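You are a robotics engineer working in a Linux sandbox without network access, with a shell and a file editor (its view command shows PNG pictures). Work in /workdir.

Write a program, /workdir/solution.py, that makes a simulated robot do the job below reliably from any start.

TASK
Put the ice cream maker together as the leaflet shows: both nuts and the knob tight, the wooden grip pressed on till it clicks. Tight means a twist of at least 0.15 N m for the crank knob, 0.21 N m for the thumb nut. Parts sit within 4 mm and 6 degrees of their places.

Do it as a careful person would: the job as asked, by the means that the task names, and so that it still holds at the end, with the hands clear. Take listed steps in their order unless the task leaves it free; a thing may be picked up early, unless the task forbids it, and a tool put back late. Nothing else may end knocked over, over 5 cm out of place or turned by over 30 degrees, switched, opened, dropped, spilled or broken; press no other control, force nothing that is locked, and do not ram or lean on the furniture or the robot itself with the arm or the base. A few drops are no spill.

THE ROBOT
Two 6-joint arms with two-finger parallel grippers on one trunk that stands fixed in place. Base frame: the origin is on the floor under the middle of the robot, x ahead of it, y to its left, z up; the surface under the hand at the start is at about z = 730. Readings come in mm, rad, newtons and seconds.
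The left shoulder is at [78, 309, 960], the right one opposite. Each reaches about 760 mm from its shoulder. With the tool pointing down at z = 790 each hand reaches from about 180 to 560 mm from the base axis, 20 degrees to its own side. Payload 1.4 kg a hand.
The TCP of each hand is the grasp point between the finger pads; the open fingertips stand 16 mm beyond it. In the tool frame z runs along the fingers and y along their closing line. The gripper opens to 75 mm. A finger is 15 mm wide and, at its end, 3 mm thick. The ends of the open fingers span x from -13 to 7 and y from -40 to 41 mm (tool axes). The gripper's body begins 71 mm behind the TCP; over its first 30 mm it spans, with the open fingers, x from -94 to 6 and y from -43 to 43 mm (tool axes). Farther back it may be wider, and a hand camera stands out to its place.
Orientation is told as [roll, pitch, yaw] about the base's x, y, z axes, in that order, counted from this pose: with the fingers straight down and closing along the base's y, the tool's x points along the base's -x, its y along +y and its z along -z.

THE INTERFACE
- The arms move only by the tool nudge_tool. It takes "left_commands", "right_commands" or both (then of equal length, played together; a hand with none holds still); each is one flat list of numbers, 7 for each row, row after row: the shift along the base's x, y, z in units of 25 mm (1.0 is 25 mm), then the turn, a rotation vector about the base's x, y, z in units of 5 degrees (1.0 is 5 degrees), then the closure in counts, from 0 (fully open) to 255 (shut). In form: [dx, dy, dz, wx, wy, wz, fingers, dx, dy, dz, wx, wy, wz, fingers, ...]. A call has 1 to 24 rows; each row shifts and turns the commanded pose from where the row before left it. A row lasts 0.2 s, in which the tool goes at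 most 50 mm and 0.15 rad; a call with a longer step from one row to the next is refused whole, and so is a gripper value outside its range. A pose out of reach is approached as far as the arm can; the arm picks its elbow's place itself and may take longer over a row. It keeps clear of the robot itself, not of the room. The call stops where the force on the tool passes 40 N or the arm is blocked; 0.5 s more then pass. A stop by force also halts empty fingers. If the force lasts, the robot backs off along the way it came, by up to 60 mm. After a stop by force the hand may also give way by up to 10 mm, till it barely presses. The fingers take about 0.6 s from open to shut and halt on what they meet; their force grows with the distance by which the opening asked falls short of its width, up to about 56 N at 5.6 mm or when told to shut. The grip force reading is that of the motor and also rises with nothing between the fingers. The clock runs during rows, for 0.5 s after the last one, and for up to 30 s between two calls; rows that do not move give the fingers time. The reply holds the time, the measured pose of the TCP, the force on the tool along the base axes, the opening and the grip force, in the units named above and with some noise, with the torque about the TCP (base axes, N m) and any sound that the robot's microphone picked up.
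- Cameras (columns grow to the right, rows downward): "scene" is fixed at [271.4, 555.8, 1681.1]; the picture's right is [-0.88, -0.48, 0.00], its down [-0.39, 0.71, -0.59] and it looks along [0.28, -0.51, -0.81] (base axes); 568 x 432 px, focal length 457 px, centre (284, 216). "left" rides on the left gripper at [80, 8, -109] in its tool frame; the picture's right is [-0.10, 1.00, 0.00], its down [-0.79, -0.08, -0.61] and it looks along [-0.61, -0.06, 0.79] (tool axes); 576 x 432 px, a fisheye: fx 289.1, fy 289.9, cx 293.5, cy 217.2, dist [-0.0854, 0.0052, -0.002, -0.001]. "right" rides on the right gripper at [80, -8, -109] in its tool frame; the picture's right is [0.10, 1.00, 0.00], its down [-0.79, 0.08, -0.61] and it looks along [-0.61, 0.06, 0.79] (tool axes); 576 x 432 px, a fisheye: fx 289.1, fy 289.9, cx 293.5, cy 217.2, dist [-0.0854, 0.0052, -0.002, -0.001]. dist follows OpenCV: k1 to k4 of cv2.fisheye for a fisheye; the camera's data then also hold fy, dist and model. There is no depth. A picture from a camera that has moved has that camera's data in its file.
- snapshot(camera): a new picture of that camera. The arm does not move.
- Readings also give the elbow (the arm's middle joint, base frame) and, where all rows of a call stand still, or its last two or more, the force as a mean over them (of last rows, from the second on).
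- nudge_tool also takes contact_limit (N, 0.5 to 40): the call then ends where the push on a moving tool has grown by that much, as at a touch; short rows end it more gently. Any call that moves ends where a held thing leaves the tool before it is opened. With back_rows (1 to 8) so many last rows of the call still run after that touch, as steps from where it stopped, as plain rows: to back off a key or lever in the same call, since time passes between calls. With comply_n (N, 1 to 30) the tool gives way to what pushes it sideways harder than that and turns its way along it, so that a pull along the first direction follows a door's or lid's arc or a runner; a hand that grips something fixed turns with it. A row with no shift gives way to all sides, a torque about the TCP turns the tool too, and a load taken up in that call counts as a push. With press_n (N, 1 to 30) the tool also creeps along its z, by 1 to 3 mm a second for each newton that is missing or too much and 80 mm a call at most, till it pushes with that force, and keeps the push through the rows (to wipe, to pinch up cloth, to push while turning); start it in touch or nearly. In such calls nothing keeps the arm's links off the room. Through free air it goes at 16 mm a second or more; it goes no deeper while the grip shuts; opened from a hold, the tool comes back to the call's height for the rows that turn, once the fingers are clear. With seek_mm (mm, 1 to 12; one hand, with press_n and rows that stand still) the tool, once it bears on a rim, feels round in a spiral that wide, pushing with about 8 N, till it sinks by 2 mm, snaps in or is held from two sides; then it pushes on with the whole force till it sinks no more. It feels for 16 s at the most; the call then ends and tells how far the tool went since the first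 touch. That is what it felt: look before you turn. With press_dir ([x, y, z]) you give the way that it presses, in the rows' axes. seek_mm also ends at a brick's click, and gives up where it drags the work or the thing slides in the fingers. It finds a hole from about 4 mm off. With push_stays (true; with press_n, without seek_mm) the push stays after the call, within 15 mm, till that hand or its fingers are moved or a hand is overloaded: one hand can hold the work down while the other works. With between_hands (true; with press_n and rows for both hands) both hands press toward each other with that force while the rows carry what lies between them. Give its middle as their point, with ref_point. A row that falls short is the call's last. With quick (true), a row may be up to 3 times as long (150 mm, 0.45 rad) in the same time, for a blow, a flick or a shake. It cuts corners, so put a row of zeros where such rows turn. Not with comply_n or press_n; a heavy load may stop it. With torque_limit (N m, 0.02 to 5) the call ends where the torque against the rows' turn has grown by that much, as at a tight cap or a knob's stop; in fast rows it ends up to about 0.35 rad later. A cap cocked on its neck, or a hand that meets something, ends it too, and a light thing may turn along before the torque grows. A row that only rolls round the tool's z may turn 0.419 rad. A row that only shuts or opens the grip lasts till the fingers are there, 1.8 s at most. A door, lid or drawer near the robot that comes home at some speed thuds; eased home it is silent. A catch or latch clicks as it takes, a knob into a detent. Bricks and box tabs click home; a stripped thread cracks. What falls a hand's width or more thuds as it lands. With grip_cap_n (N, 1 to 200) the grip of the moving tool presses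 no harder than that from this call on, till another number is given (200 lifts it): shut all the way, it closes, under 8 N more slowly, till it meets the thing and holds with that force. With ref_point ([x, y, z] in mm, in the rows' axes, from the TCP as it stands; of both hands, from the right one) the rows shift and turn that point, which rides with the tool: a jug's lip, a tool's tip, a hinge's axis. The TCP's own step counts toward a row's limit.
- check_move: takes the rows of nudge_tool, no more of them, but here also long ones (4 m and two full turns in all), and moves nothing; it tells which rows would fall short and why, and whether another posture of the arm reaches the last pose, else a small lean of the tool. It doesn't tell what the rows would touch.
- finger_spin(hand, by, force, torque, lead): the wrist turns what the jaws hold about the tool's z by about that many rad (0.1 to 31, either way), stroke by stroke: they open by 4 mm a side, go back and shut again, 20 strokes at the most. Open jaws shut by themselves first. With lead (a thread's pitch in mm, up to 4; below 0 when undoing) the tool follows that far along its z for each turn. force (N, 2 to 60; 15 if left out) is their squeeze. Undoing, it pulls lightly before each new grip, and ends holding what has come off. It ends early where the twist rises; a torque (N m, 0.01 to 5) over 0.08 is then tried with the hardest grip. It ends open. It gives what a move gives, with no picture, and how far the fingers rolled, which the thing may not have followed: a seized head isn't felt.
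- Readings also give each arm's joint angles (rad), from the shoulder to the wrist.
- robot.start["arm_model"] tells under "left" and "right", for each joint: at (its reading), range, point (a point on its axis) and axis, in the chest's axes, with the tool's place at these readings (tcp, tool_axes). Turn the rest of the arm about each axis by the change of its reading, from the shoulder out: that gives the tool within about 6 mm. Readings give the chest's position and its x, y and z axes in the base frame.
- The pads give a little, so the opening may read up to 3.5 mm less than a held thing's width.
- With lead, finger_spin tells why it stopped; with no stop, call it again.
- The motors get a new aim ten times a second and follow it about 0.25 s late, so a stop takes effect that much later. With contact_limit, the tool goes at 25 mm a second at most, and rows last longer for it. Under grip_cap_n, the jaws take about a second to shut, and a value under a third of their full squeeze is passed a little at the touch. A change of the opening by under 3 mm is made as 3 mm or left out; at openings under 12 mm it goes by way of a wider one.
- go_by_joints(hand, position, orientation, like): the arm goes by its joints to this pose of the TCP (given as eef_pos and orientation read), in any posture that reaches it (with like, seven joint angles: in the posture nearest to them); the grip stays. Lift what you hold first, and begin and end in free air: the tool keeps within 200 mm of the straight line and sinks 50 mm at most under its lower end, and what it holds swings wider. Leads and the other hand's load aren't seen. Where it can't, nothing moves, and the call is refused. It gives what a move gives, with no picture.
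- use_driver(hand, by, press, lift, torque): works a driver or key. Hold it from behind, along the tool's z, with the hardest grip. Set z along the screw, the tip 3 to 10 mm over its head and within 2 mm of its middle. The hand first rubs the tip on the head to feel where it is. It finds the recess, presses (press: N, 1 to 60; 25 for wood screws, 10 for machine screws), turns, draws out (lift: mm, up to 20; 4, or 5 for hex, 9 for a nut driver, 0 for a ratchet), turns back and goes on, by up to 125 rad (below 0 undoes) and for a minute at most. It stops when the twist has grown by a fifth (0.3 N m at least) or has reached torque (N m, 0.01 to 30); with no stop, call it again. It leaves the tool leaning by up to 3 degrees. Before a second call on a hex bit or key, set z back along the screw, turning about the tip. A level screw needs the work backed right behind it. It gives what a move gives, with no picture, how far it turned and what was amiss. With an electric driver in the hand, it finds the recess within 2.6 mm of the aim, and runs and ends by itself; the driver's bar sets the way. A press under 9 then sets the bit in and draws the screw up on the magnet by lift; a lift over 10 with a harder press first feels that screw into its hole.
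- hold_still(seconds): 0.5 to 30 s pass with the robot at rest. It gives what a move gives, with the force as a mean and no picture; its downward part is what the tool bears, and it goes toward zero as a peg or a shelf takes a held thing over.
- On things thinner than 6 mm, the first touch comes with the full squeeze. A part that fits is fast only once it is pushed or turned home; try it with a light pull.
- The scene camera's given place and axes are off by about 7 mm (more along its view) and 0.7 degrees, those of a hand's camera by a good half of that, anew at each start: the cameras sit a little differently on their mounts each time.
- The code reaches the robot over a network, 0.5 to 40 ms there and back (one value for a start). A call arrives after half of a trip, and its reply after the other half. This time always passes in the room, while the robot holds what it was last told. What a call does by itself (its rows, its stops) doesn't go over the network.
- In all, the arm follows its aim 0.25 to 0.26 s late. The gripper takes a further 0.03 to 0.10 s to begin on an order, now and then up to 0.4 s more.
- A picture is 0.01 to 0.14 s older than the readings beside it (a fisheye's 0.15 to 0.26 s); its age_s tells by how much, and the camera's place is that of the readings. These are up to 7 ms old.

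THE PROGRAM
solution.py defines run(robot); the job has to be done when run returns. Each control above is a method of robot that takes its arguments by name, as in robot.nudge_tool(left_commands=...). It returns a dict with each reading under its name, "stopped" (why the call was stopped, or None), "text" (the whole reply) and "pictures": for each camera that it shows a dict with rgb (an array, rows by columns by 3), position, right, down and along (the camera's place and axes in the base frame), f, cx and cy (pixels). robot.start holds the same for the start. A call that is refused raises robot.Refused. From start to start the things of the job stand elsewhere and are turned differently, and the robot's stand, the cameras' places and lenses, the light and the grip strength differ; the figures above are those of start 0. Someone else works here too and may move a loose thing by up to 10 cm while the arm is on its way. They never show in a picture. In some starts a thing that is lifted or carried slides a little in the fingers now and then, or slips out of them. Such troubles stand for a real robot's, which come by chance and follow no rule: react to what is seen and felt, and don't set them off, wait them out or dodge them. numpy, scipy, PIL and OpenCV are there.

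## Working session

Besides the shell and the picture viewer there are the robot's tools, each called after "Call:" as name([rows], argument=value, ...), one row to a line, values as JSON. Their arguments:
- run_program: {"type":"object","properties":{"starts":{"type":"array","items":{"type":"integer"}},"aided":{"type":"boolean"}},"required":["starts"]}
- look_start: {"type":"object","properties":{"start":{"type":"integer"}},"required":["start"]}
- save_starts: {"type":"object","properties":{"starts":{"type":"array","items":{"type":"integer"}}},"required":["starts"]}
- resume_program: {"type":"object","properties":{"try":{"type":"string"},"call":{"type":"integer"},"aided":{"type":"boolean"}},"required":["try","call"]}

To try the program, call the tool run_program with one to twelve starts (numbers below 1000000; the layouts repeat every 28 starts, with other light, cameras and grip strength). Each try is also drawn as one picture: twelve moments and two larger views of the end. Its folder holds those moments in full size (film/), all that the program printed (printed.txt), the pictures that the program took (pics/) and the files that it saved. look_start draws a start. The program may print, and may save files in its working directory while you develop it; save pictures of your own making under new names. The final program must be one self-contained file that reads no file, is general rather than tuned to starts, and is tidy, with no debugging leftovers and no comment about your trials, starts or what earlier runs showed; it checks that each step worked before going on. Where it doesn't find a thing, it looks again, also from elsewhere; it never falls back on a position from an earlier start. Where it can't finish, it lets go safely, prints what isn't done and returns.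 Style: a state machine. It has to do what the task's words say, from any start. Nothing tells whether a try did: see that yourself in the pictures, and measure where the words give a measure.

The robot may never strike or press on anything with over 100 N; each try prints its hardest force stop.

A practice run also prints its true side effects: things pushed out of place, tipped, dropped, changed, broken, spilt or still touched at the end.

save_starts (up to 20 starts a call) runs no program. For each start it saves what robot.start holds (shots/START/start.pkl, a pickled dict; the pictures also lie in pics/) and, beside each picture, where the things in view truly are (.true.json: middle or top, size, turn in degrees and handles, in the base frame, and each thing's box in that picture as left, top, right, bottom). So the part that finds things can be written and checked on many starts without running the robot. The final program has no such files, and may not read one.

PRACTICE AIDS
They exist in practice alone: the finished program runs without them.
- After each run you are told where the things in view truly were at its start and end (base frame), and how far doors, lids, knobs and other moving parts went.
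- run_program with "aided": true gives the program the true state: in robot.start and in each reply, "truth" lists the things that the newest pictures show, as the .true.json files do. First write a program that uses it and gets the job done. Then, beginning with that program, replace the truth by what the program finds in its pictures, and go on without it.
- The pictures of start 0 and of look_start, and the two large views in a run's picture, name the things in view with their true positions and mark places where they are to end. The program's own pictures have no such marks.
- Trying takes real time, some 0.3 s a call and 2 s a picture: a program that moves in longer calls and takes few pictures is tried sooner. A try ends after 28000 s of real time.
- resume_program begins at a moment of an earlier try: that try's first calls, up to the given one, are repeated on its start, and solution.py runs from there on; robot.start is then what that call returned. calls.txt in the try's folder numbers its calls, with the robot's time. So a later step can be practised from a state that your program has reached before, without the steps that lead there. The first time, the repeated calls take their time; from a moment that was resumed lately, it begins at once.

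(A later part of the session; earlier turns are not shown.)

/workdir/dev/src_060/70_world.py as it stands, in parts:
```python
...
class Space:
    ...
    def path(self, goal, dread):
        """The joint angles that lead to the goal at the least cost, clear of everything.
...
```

View /workdir/v/a.png

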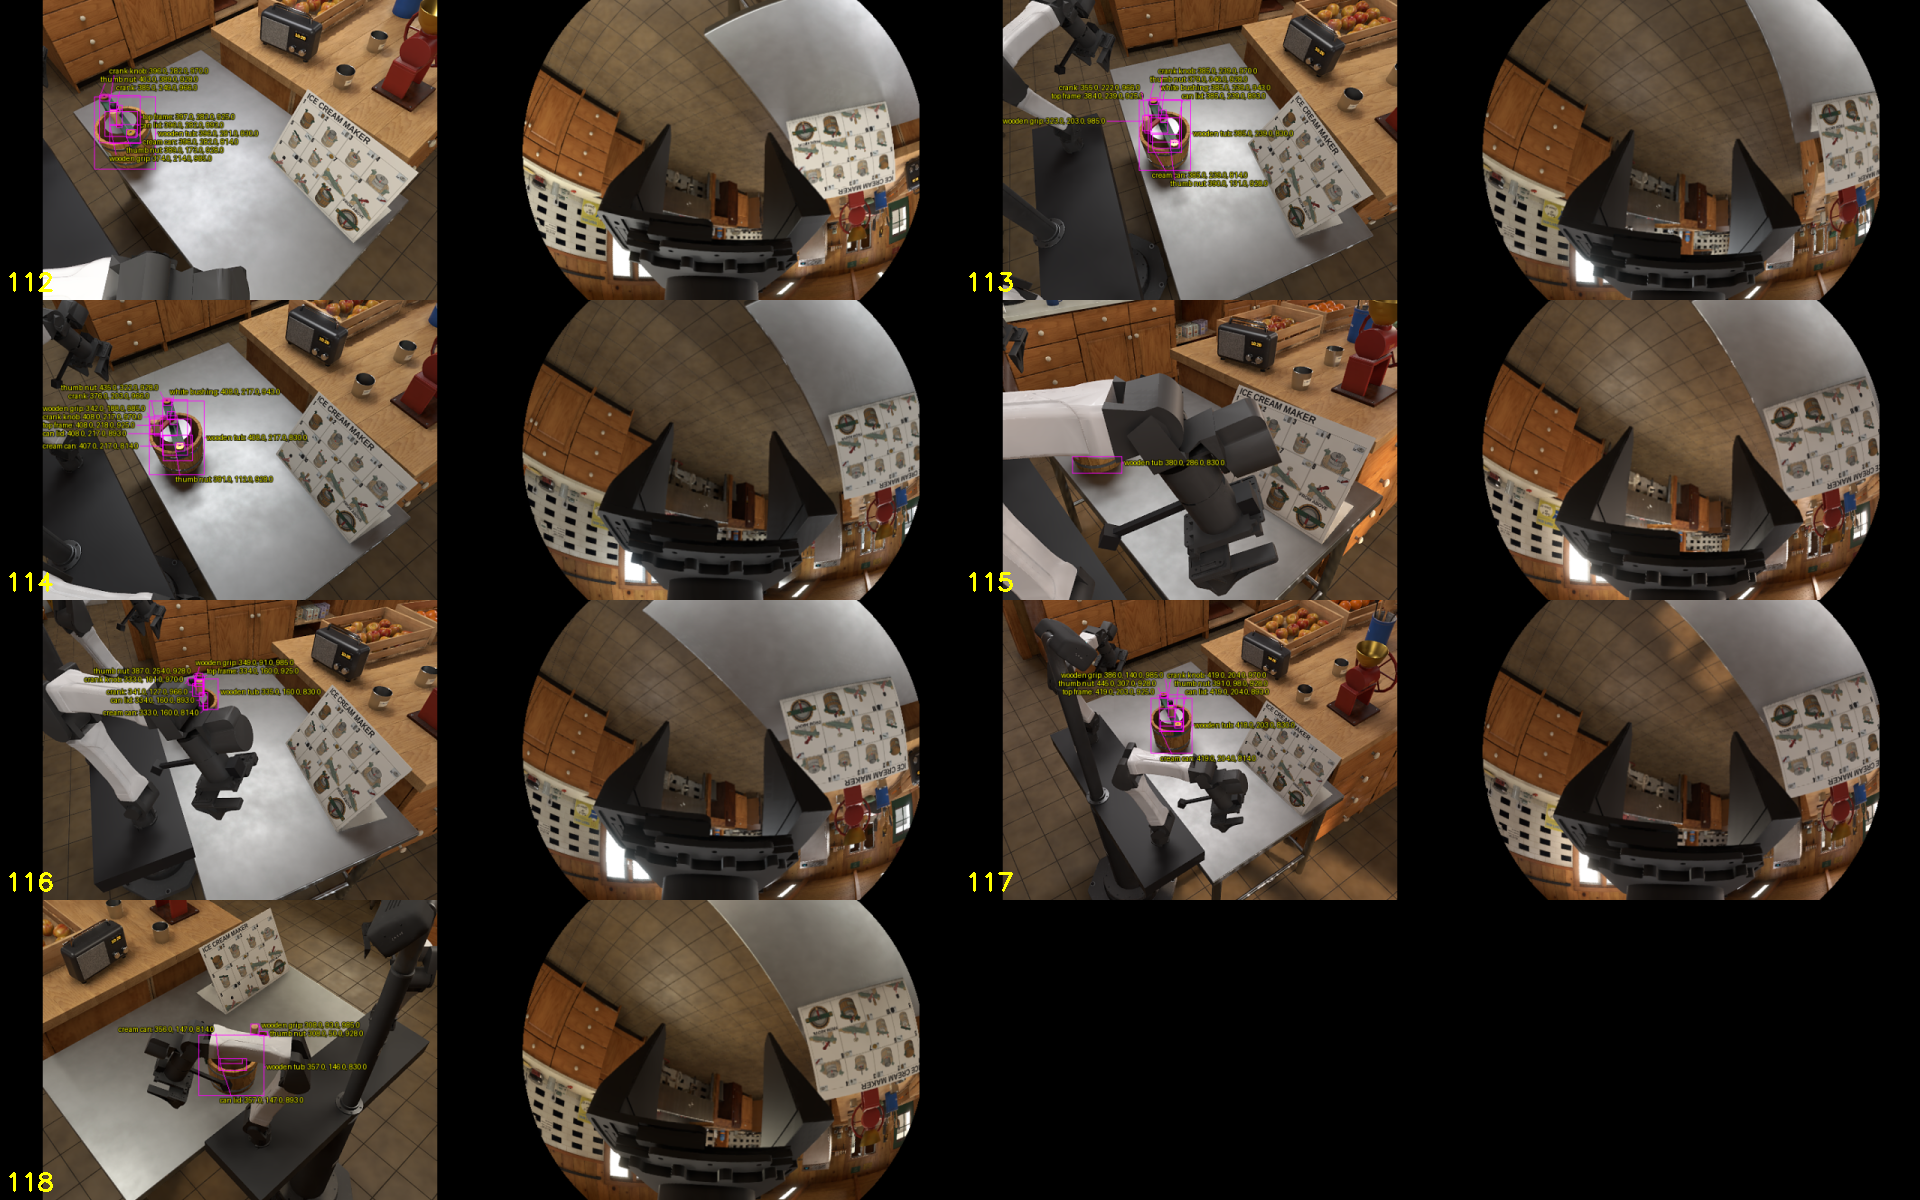

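Call:
run_program(starts=[147,120,121,122,123,124,125,126], aided=false)

```text
start 147: the program ran to its end; ended at 1937 s after 1168 calls; force stops 0; side effects: none; picture: runs/061_start147/film.png
truly, at the start (base frame, mm): wooden tub middle [626.0, 125.0, 830.0], turned -22.0 degrees; cream can middle [376.0, 176.0, 802.0], turned 29.0 degrees; dasher middle [576.0, 382.0, 842.0], turned -106.0 degrees; can lid middle [356.0, 401.0, 744.0], turned -97.0 degrees; top frame middle [577.0, -198.0, 744.0], turned 88.0 degrees; white bushing middle [393.0, 58.0, 734.0], turned 79.0 degrees; crank middle [422.0, -369.0, 748.0], turned -152.0 degrees; thumb nut middle [352.0, -128.0, 737.0], turned 126.0 degrees; thumb nut middle [543.0, -369.0, 737.0], turned -167.0 degrees; crank knob middle [438.0, -303.0, 739.0], turned 46.0 degrees; wooden grip middle [445.0, -158.0, 742.0], turned -143.0 degrees
truly, at the end (base frame, mm): wooden tub middle [371.0, 162.0, 830.0], turned 66.0 degrees; cream can middle [370.0, 162.0, 814.0], turned 20.0 degrees; can lid middle [370.0, 162.0, 893.0], turned -85.0 degrees; top frame middle [370.0, 162.0, 925.0], turned 66.0 degrees; white bushing middle [370.0, 162.0, 943.0], turned 55.0 degrees; crank middle [340.0, 144.0, 966.0], turned -149.0 degrees; thumb nut middle [416.0, 261.0, 928.0], turned 36.0 degrees; thumb nut middle [326.0, 64.0, 928.0], turned 49.0 degrees; crank knob middle [370.0, 162.0, 970.0], turned 170.0 degrees; wooden grip middle [309.0, 125.0, 985.0], turned -140.0 degrees
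Setback: the left arm did not get through (stopped in row 6 (left hand): the held thing left the tool; the commanded pose is now the measured one).
The thumb nut is tight with 0.33 N m.
The thumb nut is tight with 0.38 N m.
The knob is tight with 0.33 N m.

start 120: the program ran to its end; ended at 1879 s after 1110 calls; force stops 0; side effects: none; picture: runs/061_start120/film.png
truly, at the start (base frame, mm): wooden tub middle [566.0, 175.0, 830.0], turned 120.0 degrees; cream can middle [332.0, 144.0, 802.0], turned 136.0 degrees; dasher middle [558.0, 486.0, 842.0], turned -38.0 degrees; can lid middle [308.0, 324.0, 744.0], turned 113.0 degrees; top frame middle [414.0, -377.0, 744.0], turned -180.0 degrees; white bushing middle [299.0, -120.0, 734.0], turned -14.0 degrees; crank middle [527.0, -141.0, 748.0], turned 86.0 degrees; thumb nut middle [273.0, -247.0, 737.0], turned -151.0 degrees; thumb nut middle [475.0, -61.0, 737.0], turned 85.0 degrees; crank knob middle [266.0, -68.0, 739.0], turned 66.0 degrees; wooden grip middle [360.0, -316.0, 742.0], turned -2.0 degrees
truly, at the end (base frame, mm): wooden tub middle [365.0, 141.0, 830.0], turned 63.0 degrees; cream can middle [364.0, 140.0, 814.0], turned 127.0 degrees; can lid middle [364.0, 140.0, 893.0], turned -4.0 degrees; top frame middle [365.0, 140.0, 925.0], turned -116.0 degrees; white bushing middle [364.0, 140.0, 943.0], turned 18.0 degrees; crank middle [357.0, 106.0, 966.0], turned -101.0 degrees; thumb nut middle [316.0, 44.0, 928.0], turned -102.0 degrees; thumb nut middle [413.0, 237.0, 928.0], turned -67.0 degrees; crank knob middle [364.0, 141.0, 970.0], turned -170.0 degrees; wooden grip middle [350.0, 70.0, 985.0], turned 171.0 degrees
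The thumb nut is tight with 0.33 N m.
Setback: the thumb nut is not where it was.
The thumb nut is tight with 0.42 N m.
The knob is tight with 0.33 N m.

start 121: the program ran to its end; ended at 1752 s after 1047 calls; force stops 0; side effects: none; picture: runs/061_start121/film.png
truly, at the start (base frame, mm): wooden tub middle [574.0, 305.0, 830.0], turned 32.0 degrees; cream can middle [247.0, 144.0, 802.0], turned 98.0 degrees; dasher middle [451.0, 563.0, 842.0], turned 127.0 degrees; can lid middle [280.0, 494.0, 744.0], turned 41.0 degrees; top frame middle [424.0, 1.0, 744.0], turned 75.0 degrees; white bushing middle [358.0, 184.0, 734.0], turned -31.0 degrees; crank middle [353.0, 276.0, 748.0], turned -27.0 degrees; thumb nut middle [252.0, -247.0, 737.0], turned 117.0 degrees; thumb nut middle [342.0, -172.0, 737.0], turned -70.0 degrees; crank knob middle [237.0, 26.0, 739.0], turned 70.0 degrees; wooden grip middle [420.0, -207.0, 742.0], turned -48.0 degrees; leaflet middle [655.0, -102.0, 863.0], turned -102.0 degrees
truly, at the end (base frame, mm): wooden tub middle [322.0, 246.0, 830.0], turned 78.0 degrees; cream can middle [322.0, 246.0, 814.0], turned 114.0 degrees; can lid middle [322.0, 245.0, 893.0], turned -3.0 degrees; top frame middle [322.0, 245.0, 925.0], turned 78.0 degrees; white bushing middle [322.0, 246.0, 943.0], turned 18.0 degrees; crank middle [313.0, 212.0, 966.0], turned -106.0 degrees; thumb nut middle [345.0, 351.0, 928.0], turned -49.0 degrees; thumb nut middle [300.0, 140.0, 928.0], turned 57.0 degrees; crank knob middle [322.0, 246.0, 970.0], turned -127.0 degrees; wooden grip middle [302.0, 177.0, 985.0], turned -87.0 degrees
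truly, parts that move: radio tuning knob turns from 0 (shut) to 270 (open) degrees: 0 at the start, 0 to 0 on the way, 0 at the end
The thumb nut is tight with 0.36 N m.
The thumb nut is tight with 0.38 N m.
The knob is tight with 0.24 N m.

start 122: the program ran to its end; ended at 1859 s after 1107 calls; force stops 0; side effects: none; picture: runs/061_start122/film.png
truly, at the start (base frame, mm): wooden tub middle [547.0, 207.0, 830.0], turned -83.0 degrees; cream can middle [353.0, 247.0, 802.0], turned -122.0 degrees; dasher middle [494.0, 451.0, 842.0], turned -103.0 degrees; can lid middle [300.0, 462.0, 744.0], turned -176.0 degrees; top frame middle [417.0, -206.0, 744.0], turned -79.0 degrees; white bushing middle [281.0, 10.0, 734.0], turned -147.0 degrees; crank middle [359.0, 11.0, 748.0], turned -62.0 degrees; thumb nut middle [560.0, -7.0, 737.0], turned 140.0 degrees; thumb nut middle [505.0, -180.0, 737.0], turned 24.0 degrees; crank knob middle [275.0, -307.0, 739.0], turned 31.0 degrees; wooden grip middle [288.0, -119.0, 742.0], turned -24.0 degrees
truly, at the end (base frame, mm): wooden tub middle [380.0, 218.0, 830.0], turned -103.0 degrees; cream can middle [379.0, 218.0, 814.0], turned -138.0 degrees; can lid middle [380.0, 218.0, 893.0], turned -175.0 degrees; top frame middle [380.0, 219.0, 925.0], turned -103.0 degrees; white bushing middle [380.0, 218.0, 943.0], turned -103.0 degrees; crank middle [352.0, 197.0, 966.0], turned -142.0 degrees; thumb nut middle [355.0, 113.0, 928.0], turned -147.0 degrees; thumb nut middle [405.0, 323.0, 928.0], turned 127.0 degrees; crank knob middle [380.0, 219.0, 970.0], turned -165.0 degrees; wooden grip middle [323.0, 175.0, 985.0], turned -134.0 degrees
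Setback: the thumb nut is not where it was.
The thumb nut is tight with 0.37 N m.
The thumb nut is tight with 0.34 N m.
The knob is tight with 0.29 N m.

start 123: the program ran to its end; ended at 1868 s after 1145 calls; force stops 0; side effects: none; picture: runs/061_start123/film.png
truly, at the start (base frame, mm): wooden tub middle [623.0, 147.0, 830.0], turned 169.0 degrees; cream can middle [341.0, 147.0, 802.0], turned 83.0 degrees; dasher middle [550.0, 426.0, 842.0], turned 19.0 degrees; can lid middle [400.0, 508.0, 744.0], turned 50.0 degrees; top frame middle [377.0, -366.0, 744.0], turned 6.0 degrees; white bushing middle [421.0, -269.0, 734.0], turned 126.0 degrees; crank middle [476.0, -145.0, 748.0], turned -57.0 degrees; thumb nut middle [558.0, -156.0, 737.0], turned 14.0 degrees; thumb nut middle [342.0, 10.0, 737.0], turned -117.0 degrees; crank knob middle [402.0, -202.0, 739.0], turned -162.0 degrees; wooden grip middle [285.0, -90.0, 742.0], turned -37.0 degrees
truly, at the end (base frame, mm): wooden tub middle [358.0, 205.0, 830.0], turned -106.0 degrees; cream can middle [358.0, 206.0, 814.0], turned 107.0 degrees; can lid middle [357.0, 206.0, 893.0], turned -44.0 degrees; top frame middle [357.0, 206.0, 925.0], turned 74.0 degrees; white bushing middle [357.0, 206.0, 943.0], turned 138.0 degrees; crank middle [338.0, 177.0, 966.0], turned -124.0 degrees; thumb nut middle [389.0, 309.0, 928.0], turned 75.0 degrees; thumb nut middle [327.0, 102.0, 928.0], turned -9.0 degrees; crank knob middle [357.0, 206.0, 970.0], turned -67.0 degrees; wooden grip middle [317.0, 147.0, 985.0], turned -110.0 degrees
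The thumb nut is tight with 0.37 N m.
The thumb nut is tight with 0.37 N m.
Setback: the knob is not where it was.
The knob is tight with 0.32 N m.

start 124: the program ran to its end; ended at 1877 s after 1144 calls; force stops 0; side effects: none; picture: runs/061_start124/film.png
truly, at the start (base frame, mm): wooden tub middle [675.0, 102.0, 830.0], turned 34.0 degrees; cream can middle [421.0, 232.0, 802.0], turned 102.0 degrees; dasher middle [562.0, 339.0, 842.0], turned -173.0 degrees; can lid middle [401.0, 371.0, 744.0], turned -82.0 degrees; top frame middle [637.0, -252.0, 744.0], turned -99.0 degrees; white bushing middle [448.0, -280.0, 734.0], turned 124.0 degrees; crank middle [389.0, -18.0, 748.0], turned -56.0 degrees; thumb nut middle [445.0, -419.0, 737.0], turned -70.0 degrees; thumb nut middle [392.0, -99.0, 737.0], turned 117.0 degrees; crank knob middle [534.0, -371.0, 739.0], turned 143.0 degrees; wooden grip middle [491.0, -183.0, 742.0], turned -122.0 degrees
truly, at the end (base frame, mm): wooden tub middle [390.0, 240.0, 830.0], turned 79.0 degrees; cream can middle [390.0, 241.0, 814.0], turned 88.0 degrees; can lid middle [390.0, 241.0, 893.0], turned 180.0 degrees; top frame middle [390.0, 241.0, 925.0], turned -101.0 degrees; white bushing middle [390.0, 242.0, 943.0], turned 138.0 degrees; crank middle [377.0, 210.0, 966.0], turned -113.0 degrees; thumb nut middle [370.0, 134.0, 928.0], turned 37.0 degrees; thumb nut middle [410.0, 346.0, 928.0], turned 0.0 degrees; crank knob middle [390.0, 242.0, 970.0], turned -61.0 degrees; wooden grip middle [363.0, 175.0, 985.0], turned -95.0 degrees
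The thumb nut is tight with 0.36 N m.
The thumb nut is tight with 0.34 N m.
Setback: the knob is not where it was.
The knob is tight with 0.30 N m.

start 125: the program ran to its end; ended at 1760 s after 1036 calls; force stops 0; side effects: none; picture: runs/061_start125/film.png
truly, at the start (base frame, mm): wooden tub middle [534.0, 132.0, 830.0], turned 1.0 degrees; cream can middle [314.0, 214.0, 802.0], turned 86.0 degrees; dasher middle [469.0, 330.0, 842.0], turned 36.0 degrees; can lid middle [307.0, 474.0, 744.0], turned 27.0 degrees; top frame middle [477.0, -143.0, 744.0], turned -89.0 degrees; white bushing middle [412.0, -130.0, 734.0], turned 61.0 degrees; crank middle [385.0, -219.0, 748.0], turned 168.0 degrees; thumb nut middle [630.0, -29.0, 737.0], turned -19.0 degrees; thumb nut middle [339.0, 105.0, 737.0], turned 14.0 degrees; crank knob middle [598.0, -127.0, 739.0], turned 43.0 degrees; wooden grip middle [372.0, -68.0, 742.0], turned -26.0 degrees
truly, at the end (base frame, mm): wooden tub middle [369.0, 139.0, 830.0], turned 61.0 degrees; cream can middle [368.0, 138.0, 814.0], turned 89.0 degrees; can lid middle [368.0, 139.0, 893.0], turned -1.0 degrees; top frame middle [368.0, 139.0, 925.0], turned -119.0 degrees; white bushing middle [367.0, 138.0, 943.0], turned 78.0 degrees; crank middle [364.0, 103.0, 966.0], turned -97.0 degrees; thumb nut middle [317.0, 44.0, 928.0], turned 74.0 degrees; thumb nut middle [421.0, 233.0, 928.0], turned 172.0 degrees; crank knob middle [368.0, 138.0, 970.0], turned -111.0 degrees; wooden grip middle [359.0, 67.0, 985.0], turned -76.0 degrees
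The thumb nut is tight with 0.36 N m.
The thumb nut is tight with 0.39 N m.
The knob is tight with 0.31 N m.

start 126: the program ran to its end; ended at 2089 s after 1244 calls; force stops 0; side effects: none; picture: runs/061_start126/film.png
truly, at the start (base frame, mm): wooden tub middle [447.0, 20.0, 830.0], turned 149.0 degrees; cream can middle [725.0, -137.0, 802.0], turned 62.0 degrees; dasher middle [794.0, 299.0, 842.0], turned -47.0 degrees; can lid middle [676.0, 167.0, 744.0], turned 133.0 degrees; top frame middle [288.0, -419.0, 744.0], turned -139.0 degrees; white bushing middle [427.0, -209.0, 734.0], turned 142.0 degrees; crank middle [279.0, -245.0, 748.0], turned 134.0 degrees; thumb nut middle [292.0, -164.0, 737.0], turned 119.0 degrees; thumb nut middle [334.0, -98.0, 737.0], turned 74.0 degrees; crank knob middle [179.0, -75.0, 739.0], turned 128.0 degrees; wooden grip middle [369.0, -184.0, 742.0], turned -148.0 degrees; leaflet middle [534.0, -470.0, 863.0], turned -129.0 degrees
truly, at the end (base frame, mm): wooden tub middle [379.0, -139.0, 830.0], turned 118.0 degrees; cream can middle [378.0, -139.0, 814.0], turned 39.0 degrees; dasher middle [378.0, -139.0, 858.0], turned -79.0 degrees; can lid middle [378.0, -139.0, 893.0], turned 116.0 degrees; top frame middle [378.0, -139.0, 925.0], turned 118.0 degrees; white bushing middle [378.0, -139.0, 943.0], turned 6.0 degrees; crank middle [367.0, -106.0, 966.0], turned 107.0 degrees; thumb nut middle [328.0, -44.0, 928.0], turned -103.0 degrees; thumb nut middle [430.0, -234.0, 928.0], turned 131.0 degrees; crank knob middle [378.0, -139.0, 970.0], turned -153.0 degrees; wooden grip middle [356.0, -70.0, 985.0], turned 151.0 degrees; leaflet middle [534.0, -470.0, 863.0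], turned -129.0 degrees
truly, parts that move: radio volume knob turns from 0 (shut) to 270 (open) degrees: 0 at the start, 0 to 0 on the way, 0 at the end; radio tuning knob turns from 0 (shut) to 270 (open) degrees: 0 at the start, 0 to 0 on the way, 0 at the end
The thumb nut is tight with 0.43 N m.
Setback: a pose is out of the right arm's reach.
The thumb nut is tight with 0.33 N m.
The knob is tight with 0.36 N m.
```

```bash
cd /workdir && cat > dev/ends2.py <<'E'
import cv2,sys,glob,os,numpy as np
ims=[]
for d in sys.argv[1:]:
    f=sorted(glob.glob(d+'/pics/*.png'),key=lambda f:int(os.path.basename(f).split('_')[0]))[-1]
    a=cv2.resize(cv2.imread(sorted(glob.glob(d+'/film/*'))[-1]),(480,300),interpolation=cv2.INTER_AREA); b=cv2.resize(cv2.imread(f),(400,300),interpolation=cv2.INTER_AREA)
    im=np.hstack([a,b]); cv2.putText(im,d.split('start')[-1],(5,290),0,0.8,(0,255,255),2); ims.append(im)
if len(ims)%2: ims.append(ims[0]*0)
cv2.imwrite('v/a.png',np.vstack([np.hstack(ims[i:i+2]) for i in range(0,len(ims),2)]))
E
python3 dev/ends2.py runs/061_start*; ls runs/061_start126/pics | wc -l
```

```text
340
```

View /workdir/v/a.png

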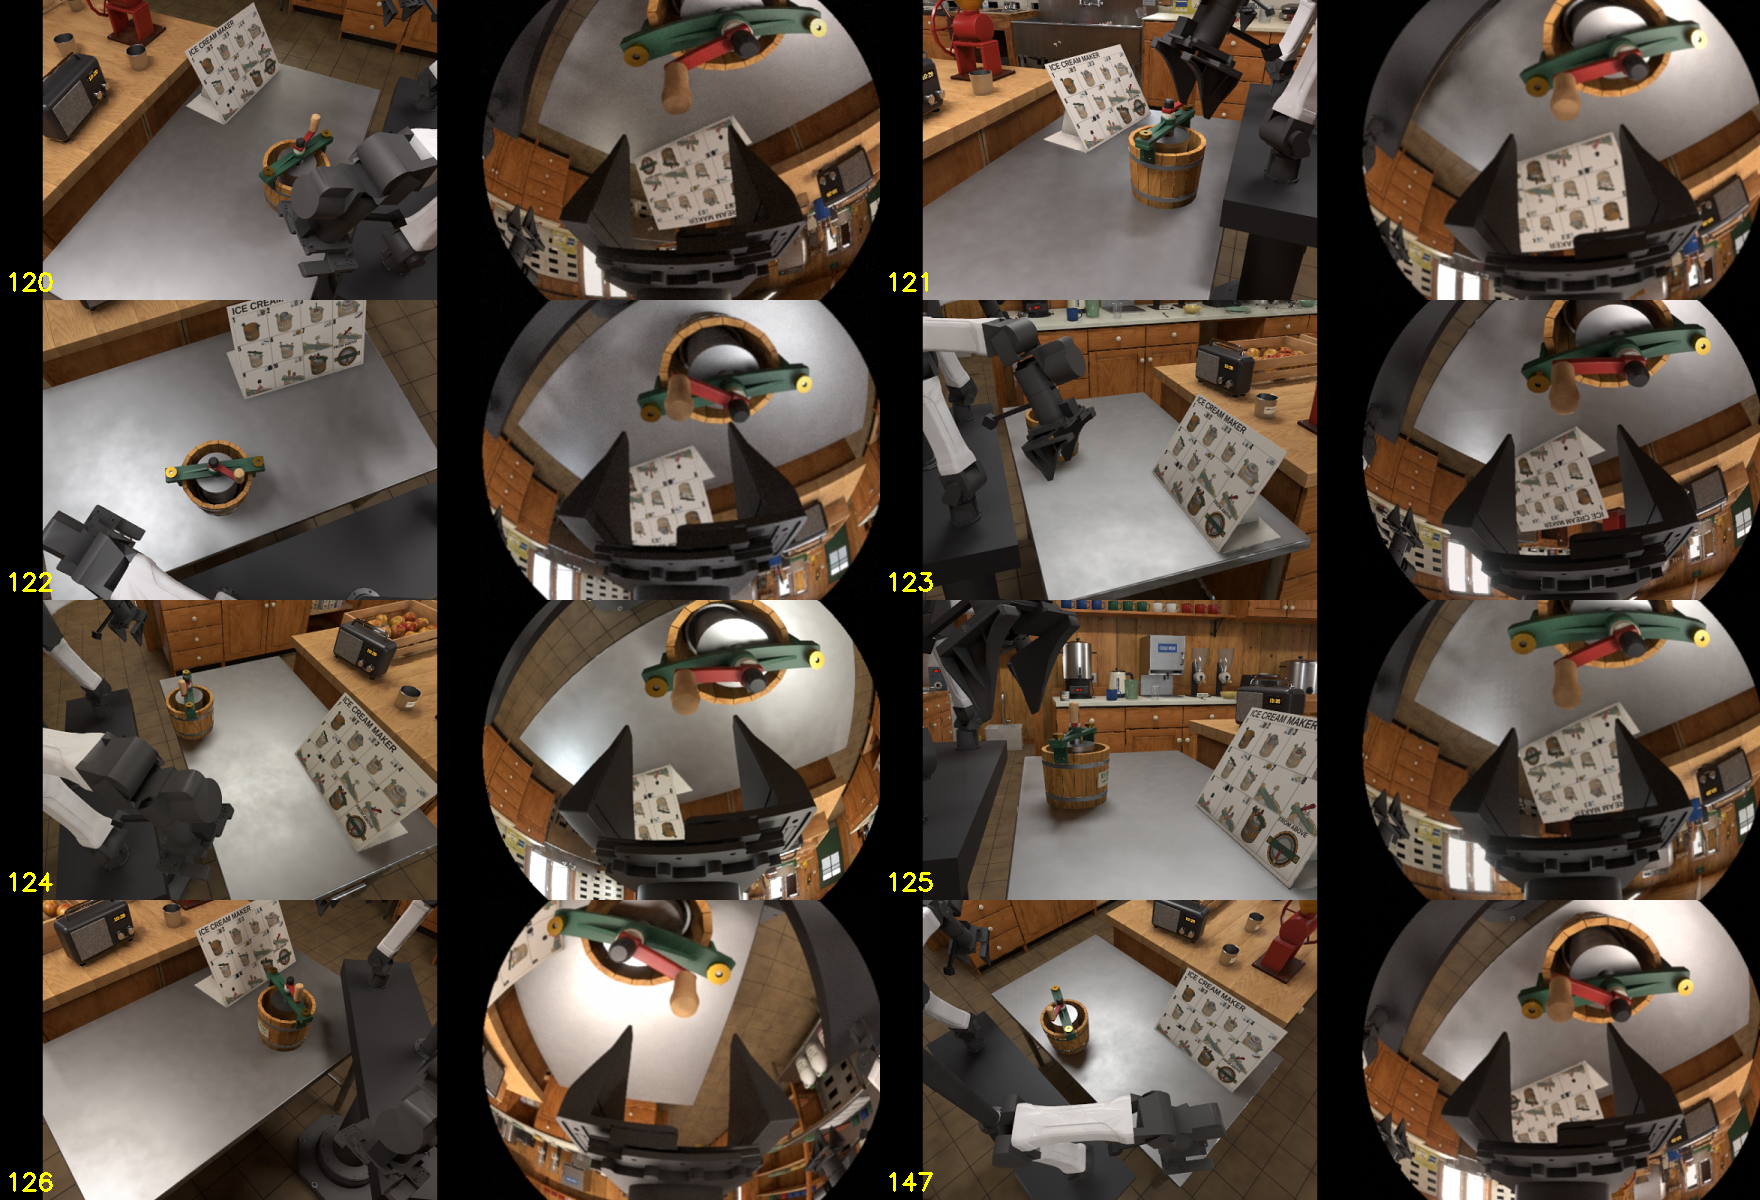

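```bash
cd /workdir && ls runs/061_start126/pics/*.png | wc -l; cat > dev/sheet.py <<'E'
import cv2,sys,glob,os,numpy as np
d=sys.argv[1]; lo,hi,st=map(int,sys.argv[2:5])
F=sorted(glob.glob(d+'/pics/*.png'),key=lambda f:int(os.path.basename(f).split('_')[0]))[lo:hi:st]; ims=[]
for k,f in enumerate(F):
    im=cv2.resize(cv2.imread(f)[:,50:530],(240,216),interpolation=cv2.INTER_AREA); cv2.putText(im,f'{lo+k*st} '+os.path.basename(f)[:-4],(3,14),0,0.45,(0,255,255),1); ims.append(im)
while len(ims)%8: ims.append(ims[0]*0)
cv2.imwrite('v/a.png',np.vstack([np.hstack(ims[i:i+8]) for i in range(0,len(ims),8)]))
E
python3 dev/sheet.py runs/061_start126 82 130 1
```

```text
170
```

View /workdir/v/a.png

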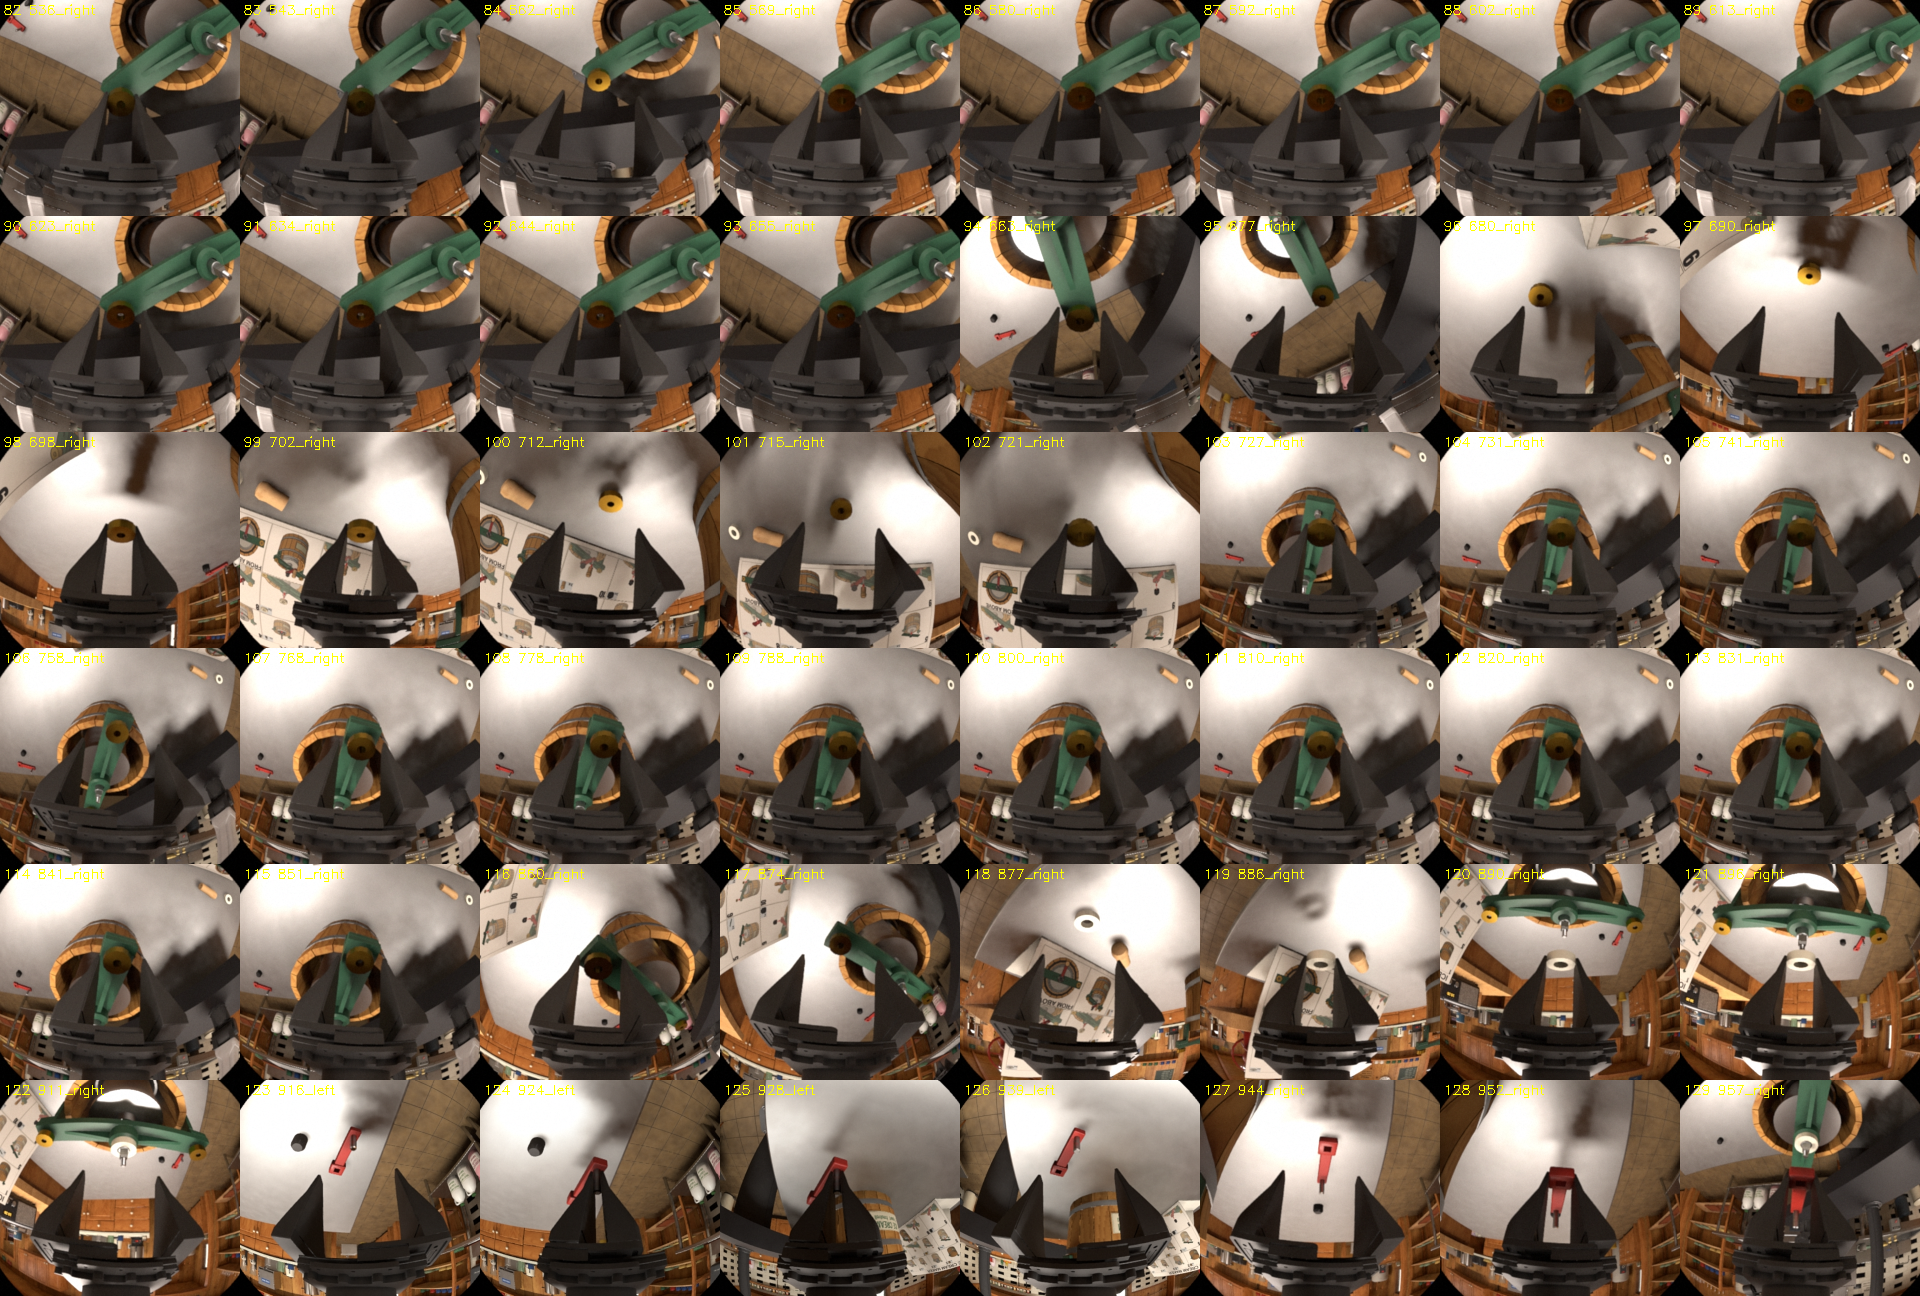

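Call:
run_program(starts=[127,128,129,130,131,132,133,134], aided=false)

```text
start 127: the program ran to its end; ended at 1998 s after 1209 calls; force stops 0; side effects: none; picture: runs/062_start127/film.png
truly, at the start (base frame, mm): wooden tub middle [594.0, 185.0, 830.0], turned 122.0 degrees; cream can middle [315.0, 274.0, 802.0], turned 100.0 degrees; dasher middle [456.0, 472.0, 842.0], turned -109.0 degrees; can lid middle [318.0, 503.0, 744.0], turned 101.0 degrees; top frame middle [408.0, -252.0, 744.0], turned -107.0 degrees; white bushing middle [597.0, -10.0, 734.0], turned -31.0 degrees; crank middle [315.0, -31.0, 748.0], turned 14.0 degrees; thumb nut middle [399.0, 58.0, 737.0], turned -178.0 degrees; thumb nut middle [487.0, -57.0, 737.0], turned -174.0 degrees; crank knob middle [374.0, 170.0, 739.0], turned 56.0 degrees; wooden grip middle [602.0, -104.0, 742.0], turned 87.0 degrees
truly, at the end (base frame, mm): wooden tub middle [409.0, 244.0, 830.0], turned 81.0 degrees; cream can middle [410.0, 245.0, 814.0], turned 89.0 degrees; can lid middle [409.0, 244.0, 893.0], turned 111.0 degrees; top frame middle [409.0, 245.0, 925.0], turned -100.0 degrees; white bushing middle [410.0, 245.0, 943.0], turned -9.0 degrees; crank middle [378.0, 230.0, 966.0], turned -154.0 degrees; thumb nut middle [391.0, 137.0, 928.0], turned -68.0 degrees; thumb nut middle [426.0, 350.0, 928.0], turned -28.0 degrees; crank knob middle [410.0, 245.0, 970.0], turned -156.0 degrees; wooden grip middle [345.0, 214.0, 985.0], turned -152.0 degrees
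Setback: the left arm did not get through (stopped in row 8 (left hand): the held thing left the tool; the commanded pose is now the measured one).
The thumb nut is tight with 0.40 N m.
The thumb nut is tight with 0.38 N m.
The knob is tight with 0.36 N m.

start 128: the program ran to its end; ended at 1849 s after 1087 calls; force stops 0; side effects: none; picture: runs/062_start128/film.png
truly, at the start (base frame, mm): wooden tub middle [617.0, 43.0, 830.0], turned 90.0 degrees; cream can middle [299.0, 194.0, 802.0], turned -127.0 degrees; dasher middle [511.0, 239.0, 842.0], turned 165.0 degrees; can lid middle [339.0, 365.0, 744.0], turned -72.0 degrees; top frame middle [512.0, -238.0, 744.0], turned 107.0 degrees; white bushing middle [427.0, 36.0, 734.0], turned 112.0 degrees; crank middle [332.0, -375.0, 748.0], turned -22.0 degrees; thumb nut middle [410.0, -89.0, 737.0], turned 56.0 degrees; thumb nut middle [419.0, -194.0, 737.0], turned -45.0 degrees; crank knob middle [257.0, -158.0, 739.0], turned 124.0 degrees; wooden grip middle [329.0, -129.0, 742.0], turned -63.0 degrees
truly, at the end (base frame, mm): wooden tub middle [364.0, 144.0, 830.0], turned 63.0 degrees; cream can middle [363.0, 144.0, 814.0], turned -139.0 degrees; can lid middle [363.0, 144.0, 893.0], turned -39.0 degrees; top frame middle [363.0, 144.0, 925.0], turned 63.0 degrees; white bushing middle [362.0, 144.0, 943.0], turned -110.0 degrees; crank middle [335.0, 122.0, 966.0], turned -142.0 degrees; thumb nut middle [315.0, 48.0, 928.0], turned -99.0 degrees; thumb nut middle [412.0, 240.0, 928.0], turned 61.0 degrees; crank knob middle [363.0, 144.0, 970.0], turned 149.0 degrees; wooden grip middle [306.0, 100.0, 985.0], turned -86.0 degrees
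Setback: the lid is not where it was.
The thumb nut is tight with 0.44 N m.
The thumb nut is tight with 0.36 N m.
The knob is tight with 0.28 N m.

start 129: the program ran to its end; ended at 1732 s after 1061 calls; force stops 0; side effects: none; picture: runs/062_start129/film.png
truly, at the start (base frame, mm): wooden tub middle [629.0, 136.0, 830.0], turned 180.0 degrees; cream can middle [424.0, 167.0, 802.0], turned 4.0 degrees; dasher middle [429.0, 295.0, 842.0], turned -165.0 degrees; can lid middle [286.0, 252.0, 744.0], turned -99.0 degrees; top frame middle [287.0, -56.0, 744.0], turned 96.0 degrees; white bushing middle [369.0, -261.0, 734.0], turned 45.0 degrees; crank middle [611.0, -102.0, 748.0], turned -86.0 degrees; thumb nut middle [401.0, 73.0, 737.0], turned 111.0 degrees; thumb nut middle [472.0, -165.0, 737.0], turned 157.0 degrees; crank knob middle [368.0, 10.0, 739.0], turned -153.0 degrees; wooden grip middle [539.0, -119.0, 742.0], turned 151.0 degrees
truly, at the end (base frame, mm): wooden tub middle [332.0, 243.0, 830.0], turned -104.0 degrees; cream can middle [331.0, 244.0, 814.0], turned 22.0 degrees; can lid middle [332.0, 244.0, 893.0], turned 110.0 degrees; top frame middle [332.0, 244.0, 925.0], turned 76.0 degrees; white bushing middle [332.0, 244.0, 943.0], turned 94.0 degrees; crank middle [323.0, 211.0, 966.0], turned -104.0 degrees; thumb nut middle [358.0, 348.0, 928.0], turned -166.0 degrees; thumb nut middle [306.0, 138.0, 928.0], turned -39.0 degrees; crank knob middle [331.0, 245.0, 970.0], turned -23.0 degrees; wooden grip middle [314.0, 175.0, 985.0], turned -94.0 degrees
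truly, parts that move: radio tuning knob turns from 0 (shut) to 270 (open) degrees: 0 at the start, 0 to 0 on the way, 0 at the end; radio volume knob turns from 0 (shut) to 270 (open) degrees: 0 at the start, 0 to 0 on the way, 0 at the end
The thumb nut is tight with 0.38 N m.
The thumb nut is tight with 0.38 N m.
The knob is tight with 0.28 N m.

start 130: the program ran to its end; ended at 1701 s after 1031 calls; force stops 0; side effects: none; picture: runs/062_start130/film.png
truly, at the start (base frame, mm): wooden tub middle [603.0, 149.0, 830.0], turned 109.0 degrees; cream can middle [409.0, 374.0, 802.0], turned -90.0 degrees; dasher middle [604.0, 439.0, 842.0], turned 156.0 degrees; can lid middle [258.0, 479.0, 744.0], turned 59.0 degrees; top frame middle [429.0, -137.0, 744.0], turned -95.0 degrees; white bushing middle [266.0, -16.0, 734.0], turned 51.0 degrees; crank middle [343.0, 217.0, 748.0], turned -47.0 degrees; thumb nut middle [376.0, 120.0, 737.0], turned 68.0 degrees; thumb nut middle [365.0, -179.0, 737.0], turned 63.0 degrees; crank knob middle [557.0, -207.0, 739.0], turned -180.0 degrees; wooden grip middle [365.0, -313.0, 742.0], turned 147.0 degrees
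truly, at the end (base frame, mm): wooden tub middle [342.0, 154.0, 830.0], turned 63.0 degrees; cream can middle [341.0, 154.0, 814.0], turned -118.0 degrees; can lid middle [341.0, 154.0, 893.0], turned 123.0 degrees; top frame middle [341.0, 153.0, 925.0], turned -117.0 degrees; white bushing middle [341.0, 154.0, 943.0], turned 86.0 degrees; crank middle [330.0, 121.0, 966.0], turned -109.0 degrees; thumb nut middle [292.0, 58.0, 928.0], turned 169.0 degrees; thumb nut middle [391.0, 250.0, 928.0], turned 164.0 degrees; crank knob middle [341.0, 154.0, 970.0], turned -1.0 degrees; wooden grip middle [317.0, 86.0, 985.0], turned -169.0 degrees
The thumb nut is tight with 0.34 N m.
The thumb nut is tight with 0.39 N m.
The knob is tight with 0.26 N m.

start 131: the program ran to its end; ended at 1949 s after 1168 calls; force stops 0; side effects: none; picture: runs/062_start131/film.png
truly, at the start (base frame, mm): wooden tub middle [534.0, 202.0, 830.0], turned -96.0 degrees; cream can middle [392.0, 444.0, 802.0], turned -28.0 degrees; dasher middle [585.0, 438.0, 842.0], turned 155.0 degrees; can lid middle [341.0, 218.0, 744.0], turned 165.0 degrees; top frame middle [588.0, -79.0, 744.0], turned 68.0 degrees; white bushing middle [522.0, -266.0, 734.0], turned -58.0 degrees; crank middle [397.0, 24.0, 748.0], turned 173.0 degrees; thumb nut middle [231.0, 196.0, 737.0], turned 46.0 degrees; thumb nut middle [361.0, 96.0, 737.0], turned 66.0 degrees; crank knob middle [291.0, 10.0, 739.0], turned 161.0 degrees; wooden grip middle [350.0, -251.0, 742.0], turned -178.0 degrees
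truly, at the end (base frame, mm): wooden tub middle [388.0, 207.0, 830.0], turned -106.0 degrees; cream can middle [388.0, 207.0, 814.0], turned -59.0 degrees; can lid middle [388.0, 207.0, 893.0], turned -180.0 degrees; top frame middle [388.0, 208.0, 925.0], turned 74.0 degrees; white bushing middle [388.0, 207.0, 943.0], turned 43.0 degrees; crank middle [356.0, 194.0, 966.0], turned -157.0 degrees; thumb nut middle [359.0, 103.0, 928.0], turned -40.0 degrees; thumb nut middle [418.0, 310.0, 928.0], turned -132.0 degrees; crank knob middle [388.0, 207.0, 970.0], turned -54.0 degrees; wooden grip middle [322.0, 180.0, 985.0], turned -144.0 degrees
The thumb nut is tight with 0.40 N m.
Setback: the left arm did not get through (stopped in row 6 (left hand): the held thing left the tool; the commanded pose is now the measured one).
Setback: the left arm did not get through (stopped in row 8 (left hand): the held thing left the tool; the commanded pose is now the measured one).
The thumb nut is tight with 0.33 N m.
The knob is tight with 0.29 N m.

start 132: the program ran to its end; ended at 1782 s after 1079 calls; force stops 0; side effects: none; picture: runs/062_start132/film.png
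truly, at the start (base frame, mm): wooden tub middle [497.0, 215.0, 830.0], turned 92.0 degrees; cream can middle [313.0, 168.0, 802.0], turned -45.0 degrees; dasher middle [507.0, 469.0, 842.0], turned -39.0 degrees; can lid middle [299.0, 368.0, 744.0], turned -171.0 degrees; top frame middle [601.0, -161.0, 744.0], turned 81.0 degrees; white bushing middle [328.0, -331.0, 734.0], turned -104.0 degrees; crank middle [282.0, -52.0, 748.0], turned 134.0 degrees; thumb nut middle [461.0, -206.0, 737.0], turned -56.0 degrees; thumb nut middle [587.0, 31.0, 737.0], turned 148.0 degrees; crank knob middle [289.0, -164.0, 739.0], turned 18.0 degrees; wooden grip middle [377.0, -171.0, 742.0], turned 96.0 degrees
truly, at the end (base frame, mm): wooden tub middle [312.0, 160.0, 830.0], turned 61.0 degrees; cream can middle [311.0, 159.0, 814.0], turned -54.0 degrees; can lid middle [310.0, 160.0, 893.0], turned -49.0 degrees; top frame middle [310.0, 160.0, 925.0], turned 61.0 degrees; white bushing middle [310.0, 159.0, 943.0], turned 30.0 degrees; crank middle [304.0, 125.0, 966.0], turned -101.0 degrees; thumb nut middle [260.0, 65.0, 928.0], turned 5.0 degrees; thumb nut middle [364.0, 254.0, 928.0], turned -97.0 degrees; crank knob middle [310.0, 159.0, 970.0], turned 60.0 degrees; wooden grip middle [297.0, 89.0, 985.0], turned -89.0 degrees
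Setback: the can is not where it was.
The thumb nut is tight with 0.35 N m.
The thumb nut is tight with 0.33 N m.
The knob is tight with 0.28 N m.

start 133: the program ran to its end; ended at 2022 s after 1216 calls; force stops 0; side effects: none; picture: runs/062_start133/film.png
truly, at the start (base frame, mm): wooden tub middle [593.0, 51.0, 830.0], turned 83.0 degrees; cream can middle [316.0, 186.0, 802.0], turned 173.0 degrees; dasher middle [536.0, 303.0, 842.0], turned 162.0 degrees; can lid middle [481.0, 453.0, 744.0], turned -142.0 degrees; top frame middle [533.0, -341.0, 744.0], turned 94.0 degrees; white bushing middle [450.0, 39.0, 734.0], turned 170.0 degrees; crank middle [472.0, -140.0, 748.0], turned 179.0 degrees; thumb nut middle [389.0, -262.0, 737.0], turned -7.0 degrees; thumb nut middle [383.0, -156.0, 737.0], turned -80.0 degrees; crank knob middle [559.0, -120.0, 739.0], turned 153.0 degrees; wooden grip middle [638.0, -208.0, 742.0], turned -19.0 degrees
truly, at the end (base frame, mm): wooden tub middle [374.0, 138.0, 830.0], turned 61.0 degrees; cream can middle [373.0, 138.0, 814.0], turned 176.0 degrees; can lid middle [374.0, 138.0, 893.0], turned 159.0 degrees; top frame middle [375.0, 138.0, 925.0], turned -119.0 degrees; white bushing middle [374.0, 138.0, 943.0], turned 105.0 degrees; crank middle [348.0, 114.0, 966.0], turned -137.0 degrees; thumb nut middle [426.0, 232.0, 928.0], turned 3.0 degrees; thumb nut middle [322.0, 43.0, 928.0], turned 4.0 degrees; crank knob middle [374.0, 138.0, 970.0], turned 0.0 degrees; wooden grip middle [321.0, 89.0, 985.0], turned -62.0 degrees
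The thumb nut is tight with 0.39 N m.
The thumb nut is tight with 0.36 N m.
Setback: a pose is out of the left arm's reach.
The knob is tight with 0.28 N m.

start 134: the program ran to its end; ended at 1996 s after 1232 calls; force stops 0; side effects: none; picture: runs/062_start134/film.png
truly, at the start (base frame, mm): wooden tub middle [622.0, 118.0, 830.0], turned -5.0 degrees; cream can middle [591.0, 317.0, 802.0], turned 11.0 degrees; dasher middle [363.0, 148.0, 842.0], turned 100.0 degrees; can lid middle [466.0, 471.0, 744.0], turned 161.0 degrees; top frame middle [490.0, -326.0, 744.0], turned 81.0 degrees; white bushing middle [328.0, -226.0, 734.0], turned 138.0 degrees; crank middle [333.0, -6.0, 748.0], turned 165.0 degrees; thumb nut middle [405.0, -189.0, 737.0], turned -94.0 degrees; thumb nut middle [478.0, -150.0, 737.0], turned -126.0 degrees; crank knob middle [421.0, 21.0, 739.0], turned 85.0 degrees; wooden grip middle [502.0, -30.0, 742.0], turned 23.0 degrees
truly, at the end (base frame, mm): wooden tub middle [400.0, 205.0, 830.0], turned 74.0 degrees; cream can middle [400.0, 204.0, 814.0], turned -15.0 degrees; can lid middle [401.0, 204.0, 893.0], turned 75.0 degrees; top frame middle [400.0, 204.0, 925.0], turned -107.0 degrees; white bushing middle [400.0, 204.0, 943.0], turned -163.0 degrees; crank middle [389.0, 171.0, 966.0], turned -108.0 degrees; thumb nut middle [369.0, 101.0, 928.0], turned 128.0 degrees; thumb nut middle [431.0, 308.0, 928.0], turned 99.0 degrees; crank knob middle [401.0, 204.0, 970.0], turned -155.0 degrees; wooden grip middle [378.0, 136.0, 985.0], turned -119.0 degrees
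Setback: the left arm did not get through (stopped in row 7 (left hand): the held thing left the tool; the commanded pose is now the measured one).
Setback: the left arm did not get through (stopped in row 7 (left hand): the held thing left the tool; the commanded pose is now the measured one).
The thumb nut is tight with 0.36 N m.
The thumb nut is tight with 0.34 N m.
The knob is tight with 0.33 N m.
Setback: the left arm did not get through (stopped in row 6 (left hand): the held thing left the tool; the commanded pose is now the measured one).
```

```bash
cd /workdir && python3 dev/ends2.py runs/062_start*
```

```text
(no output)
```

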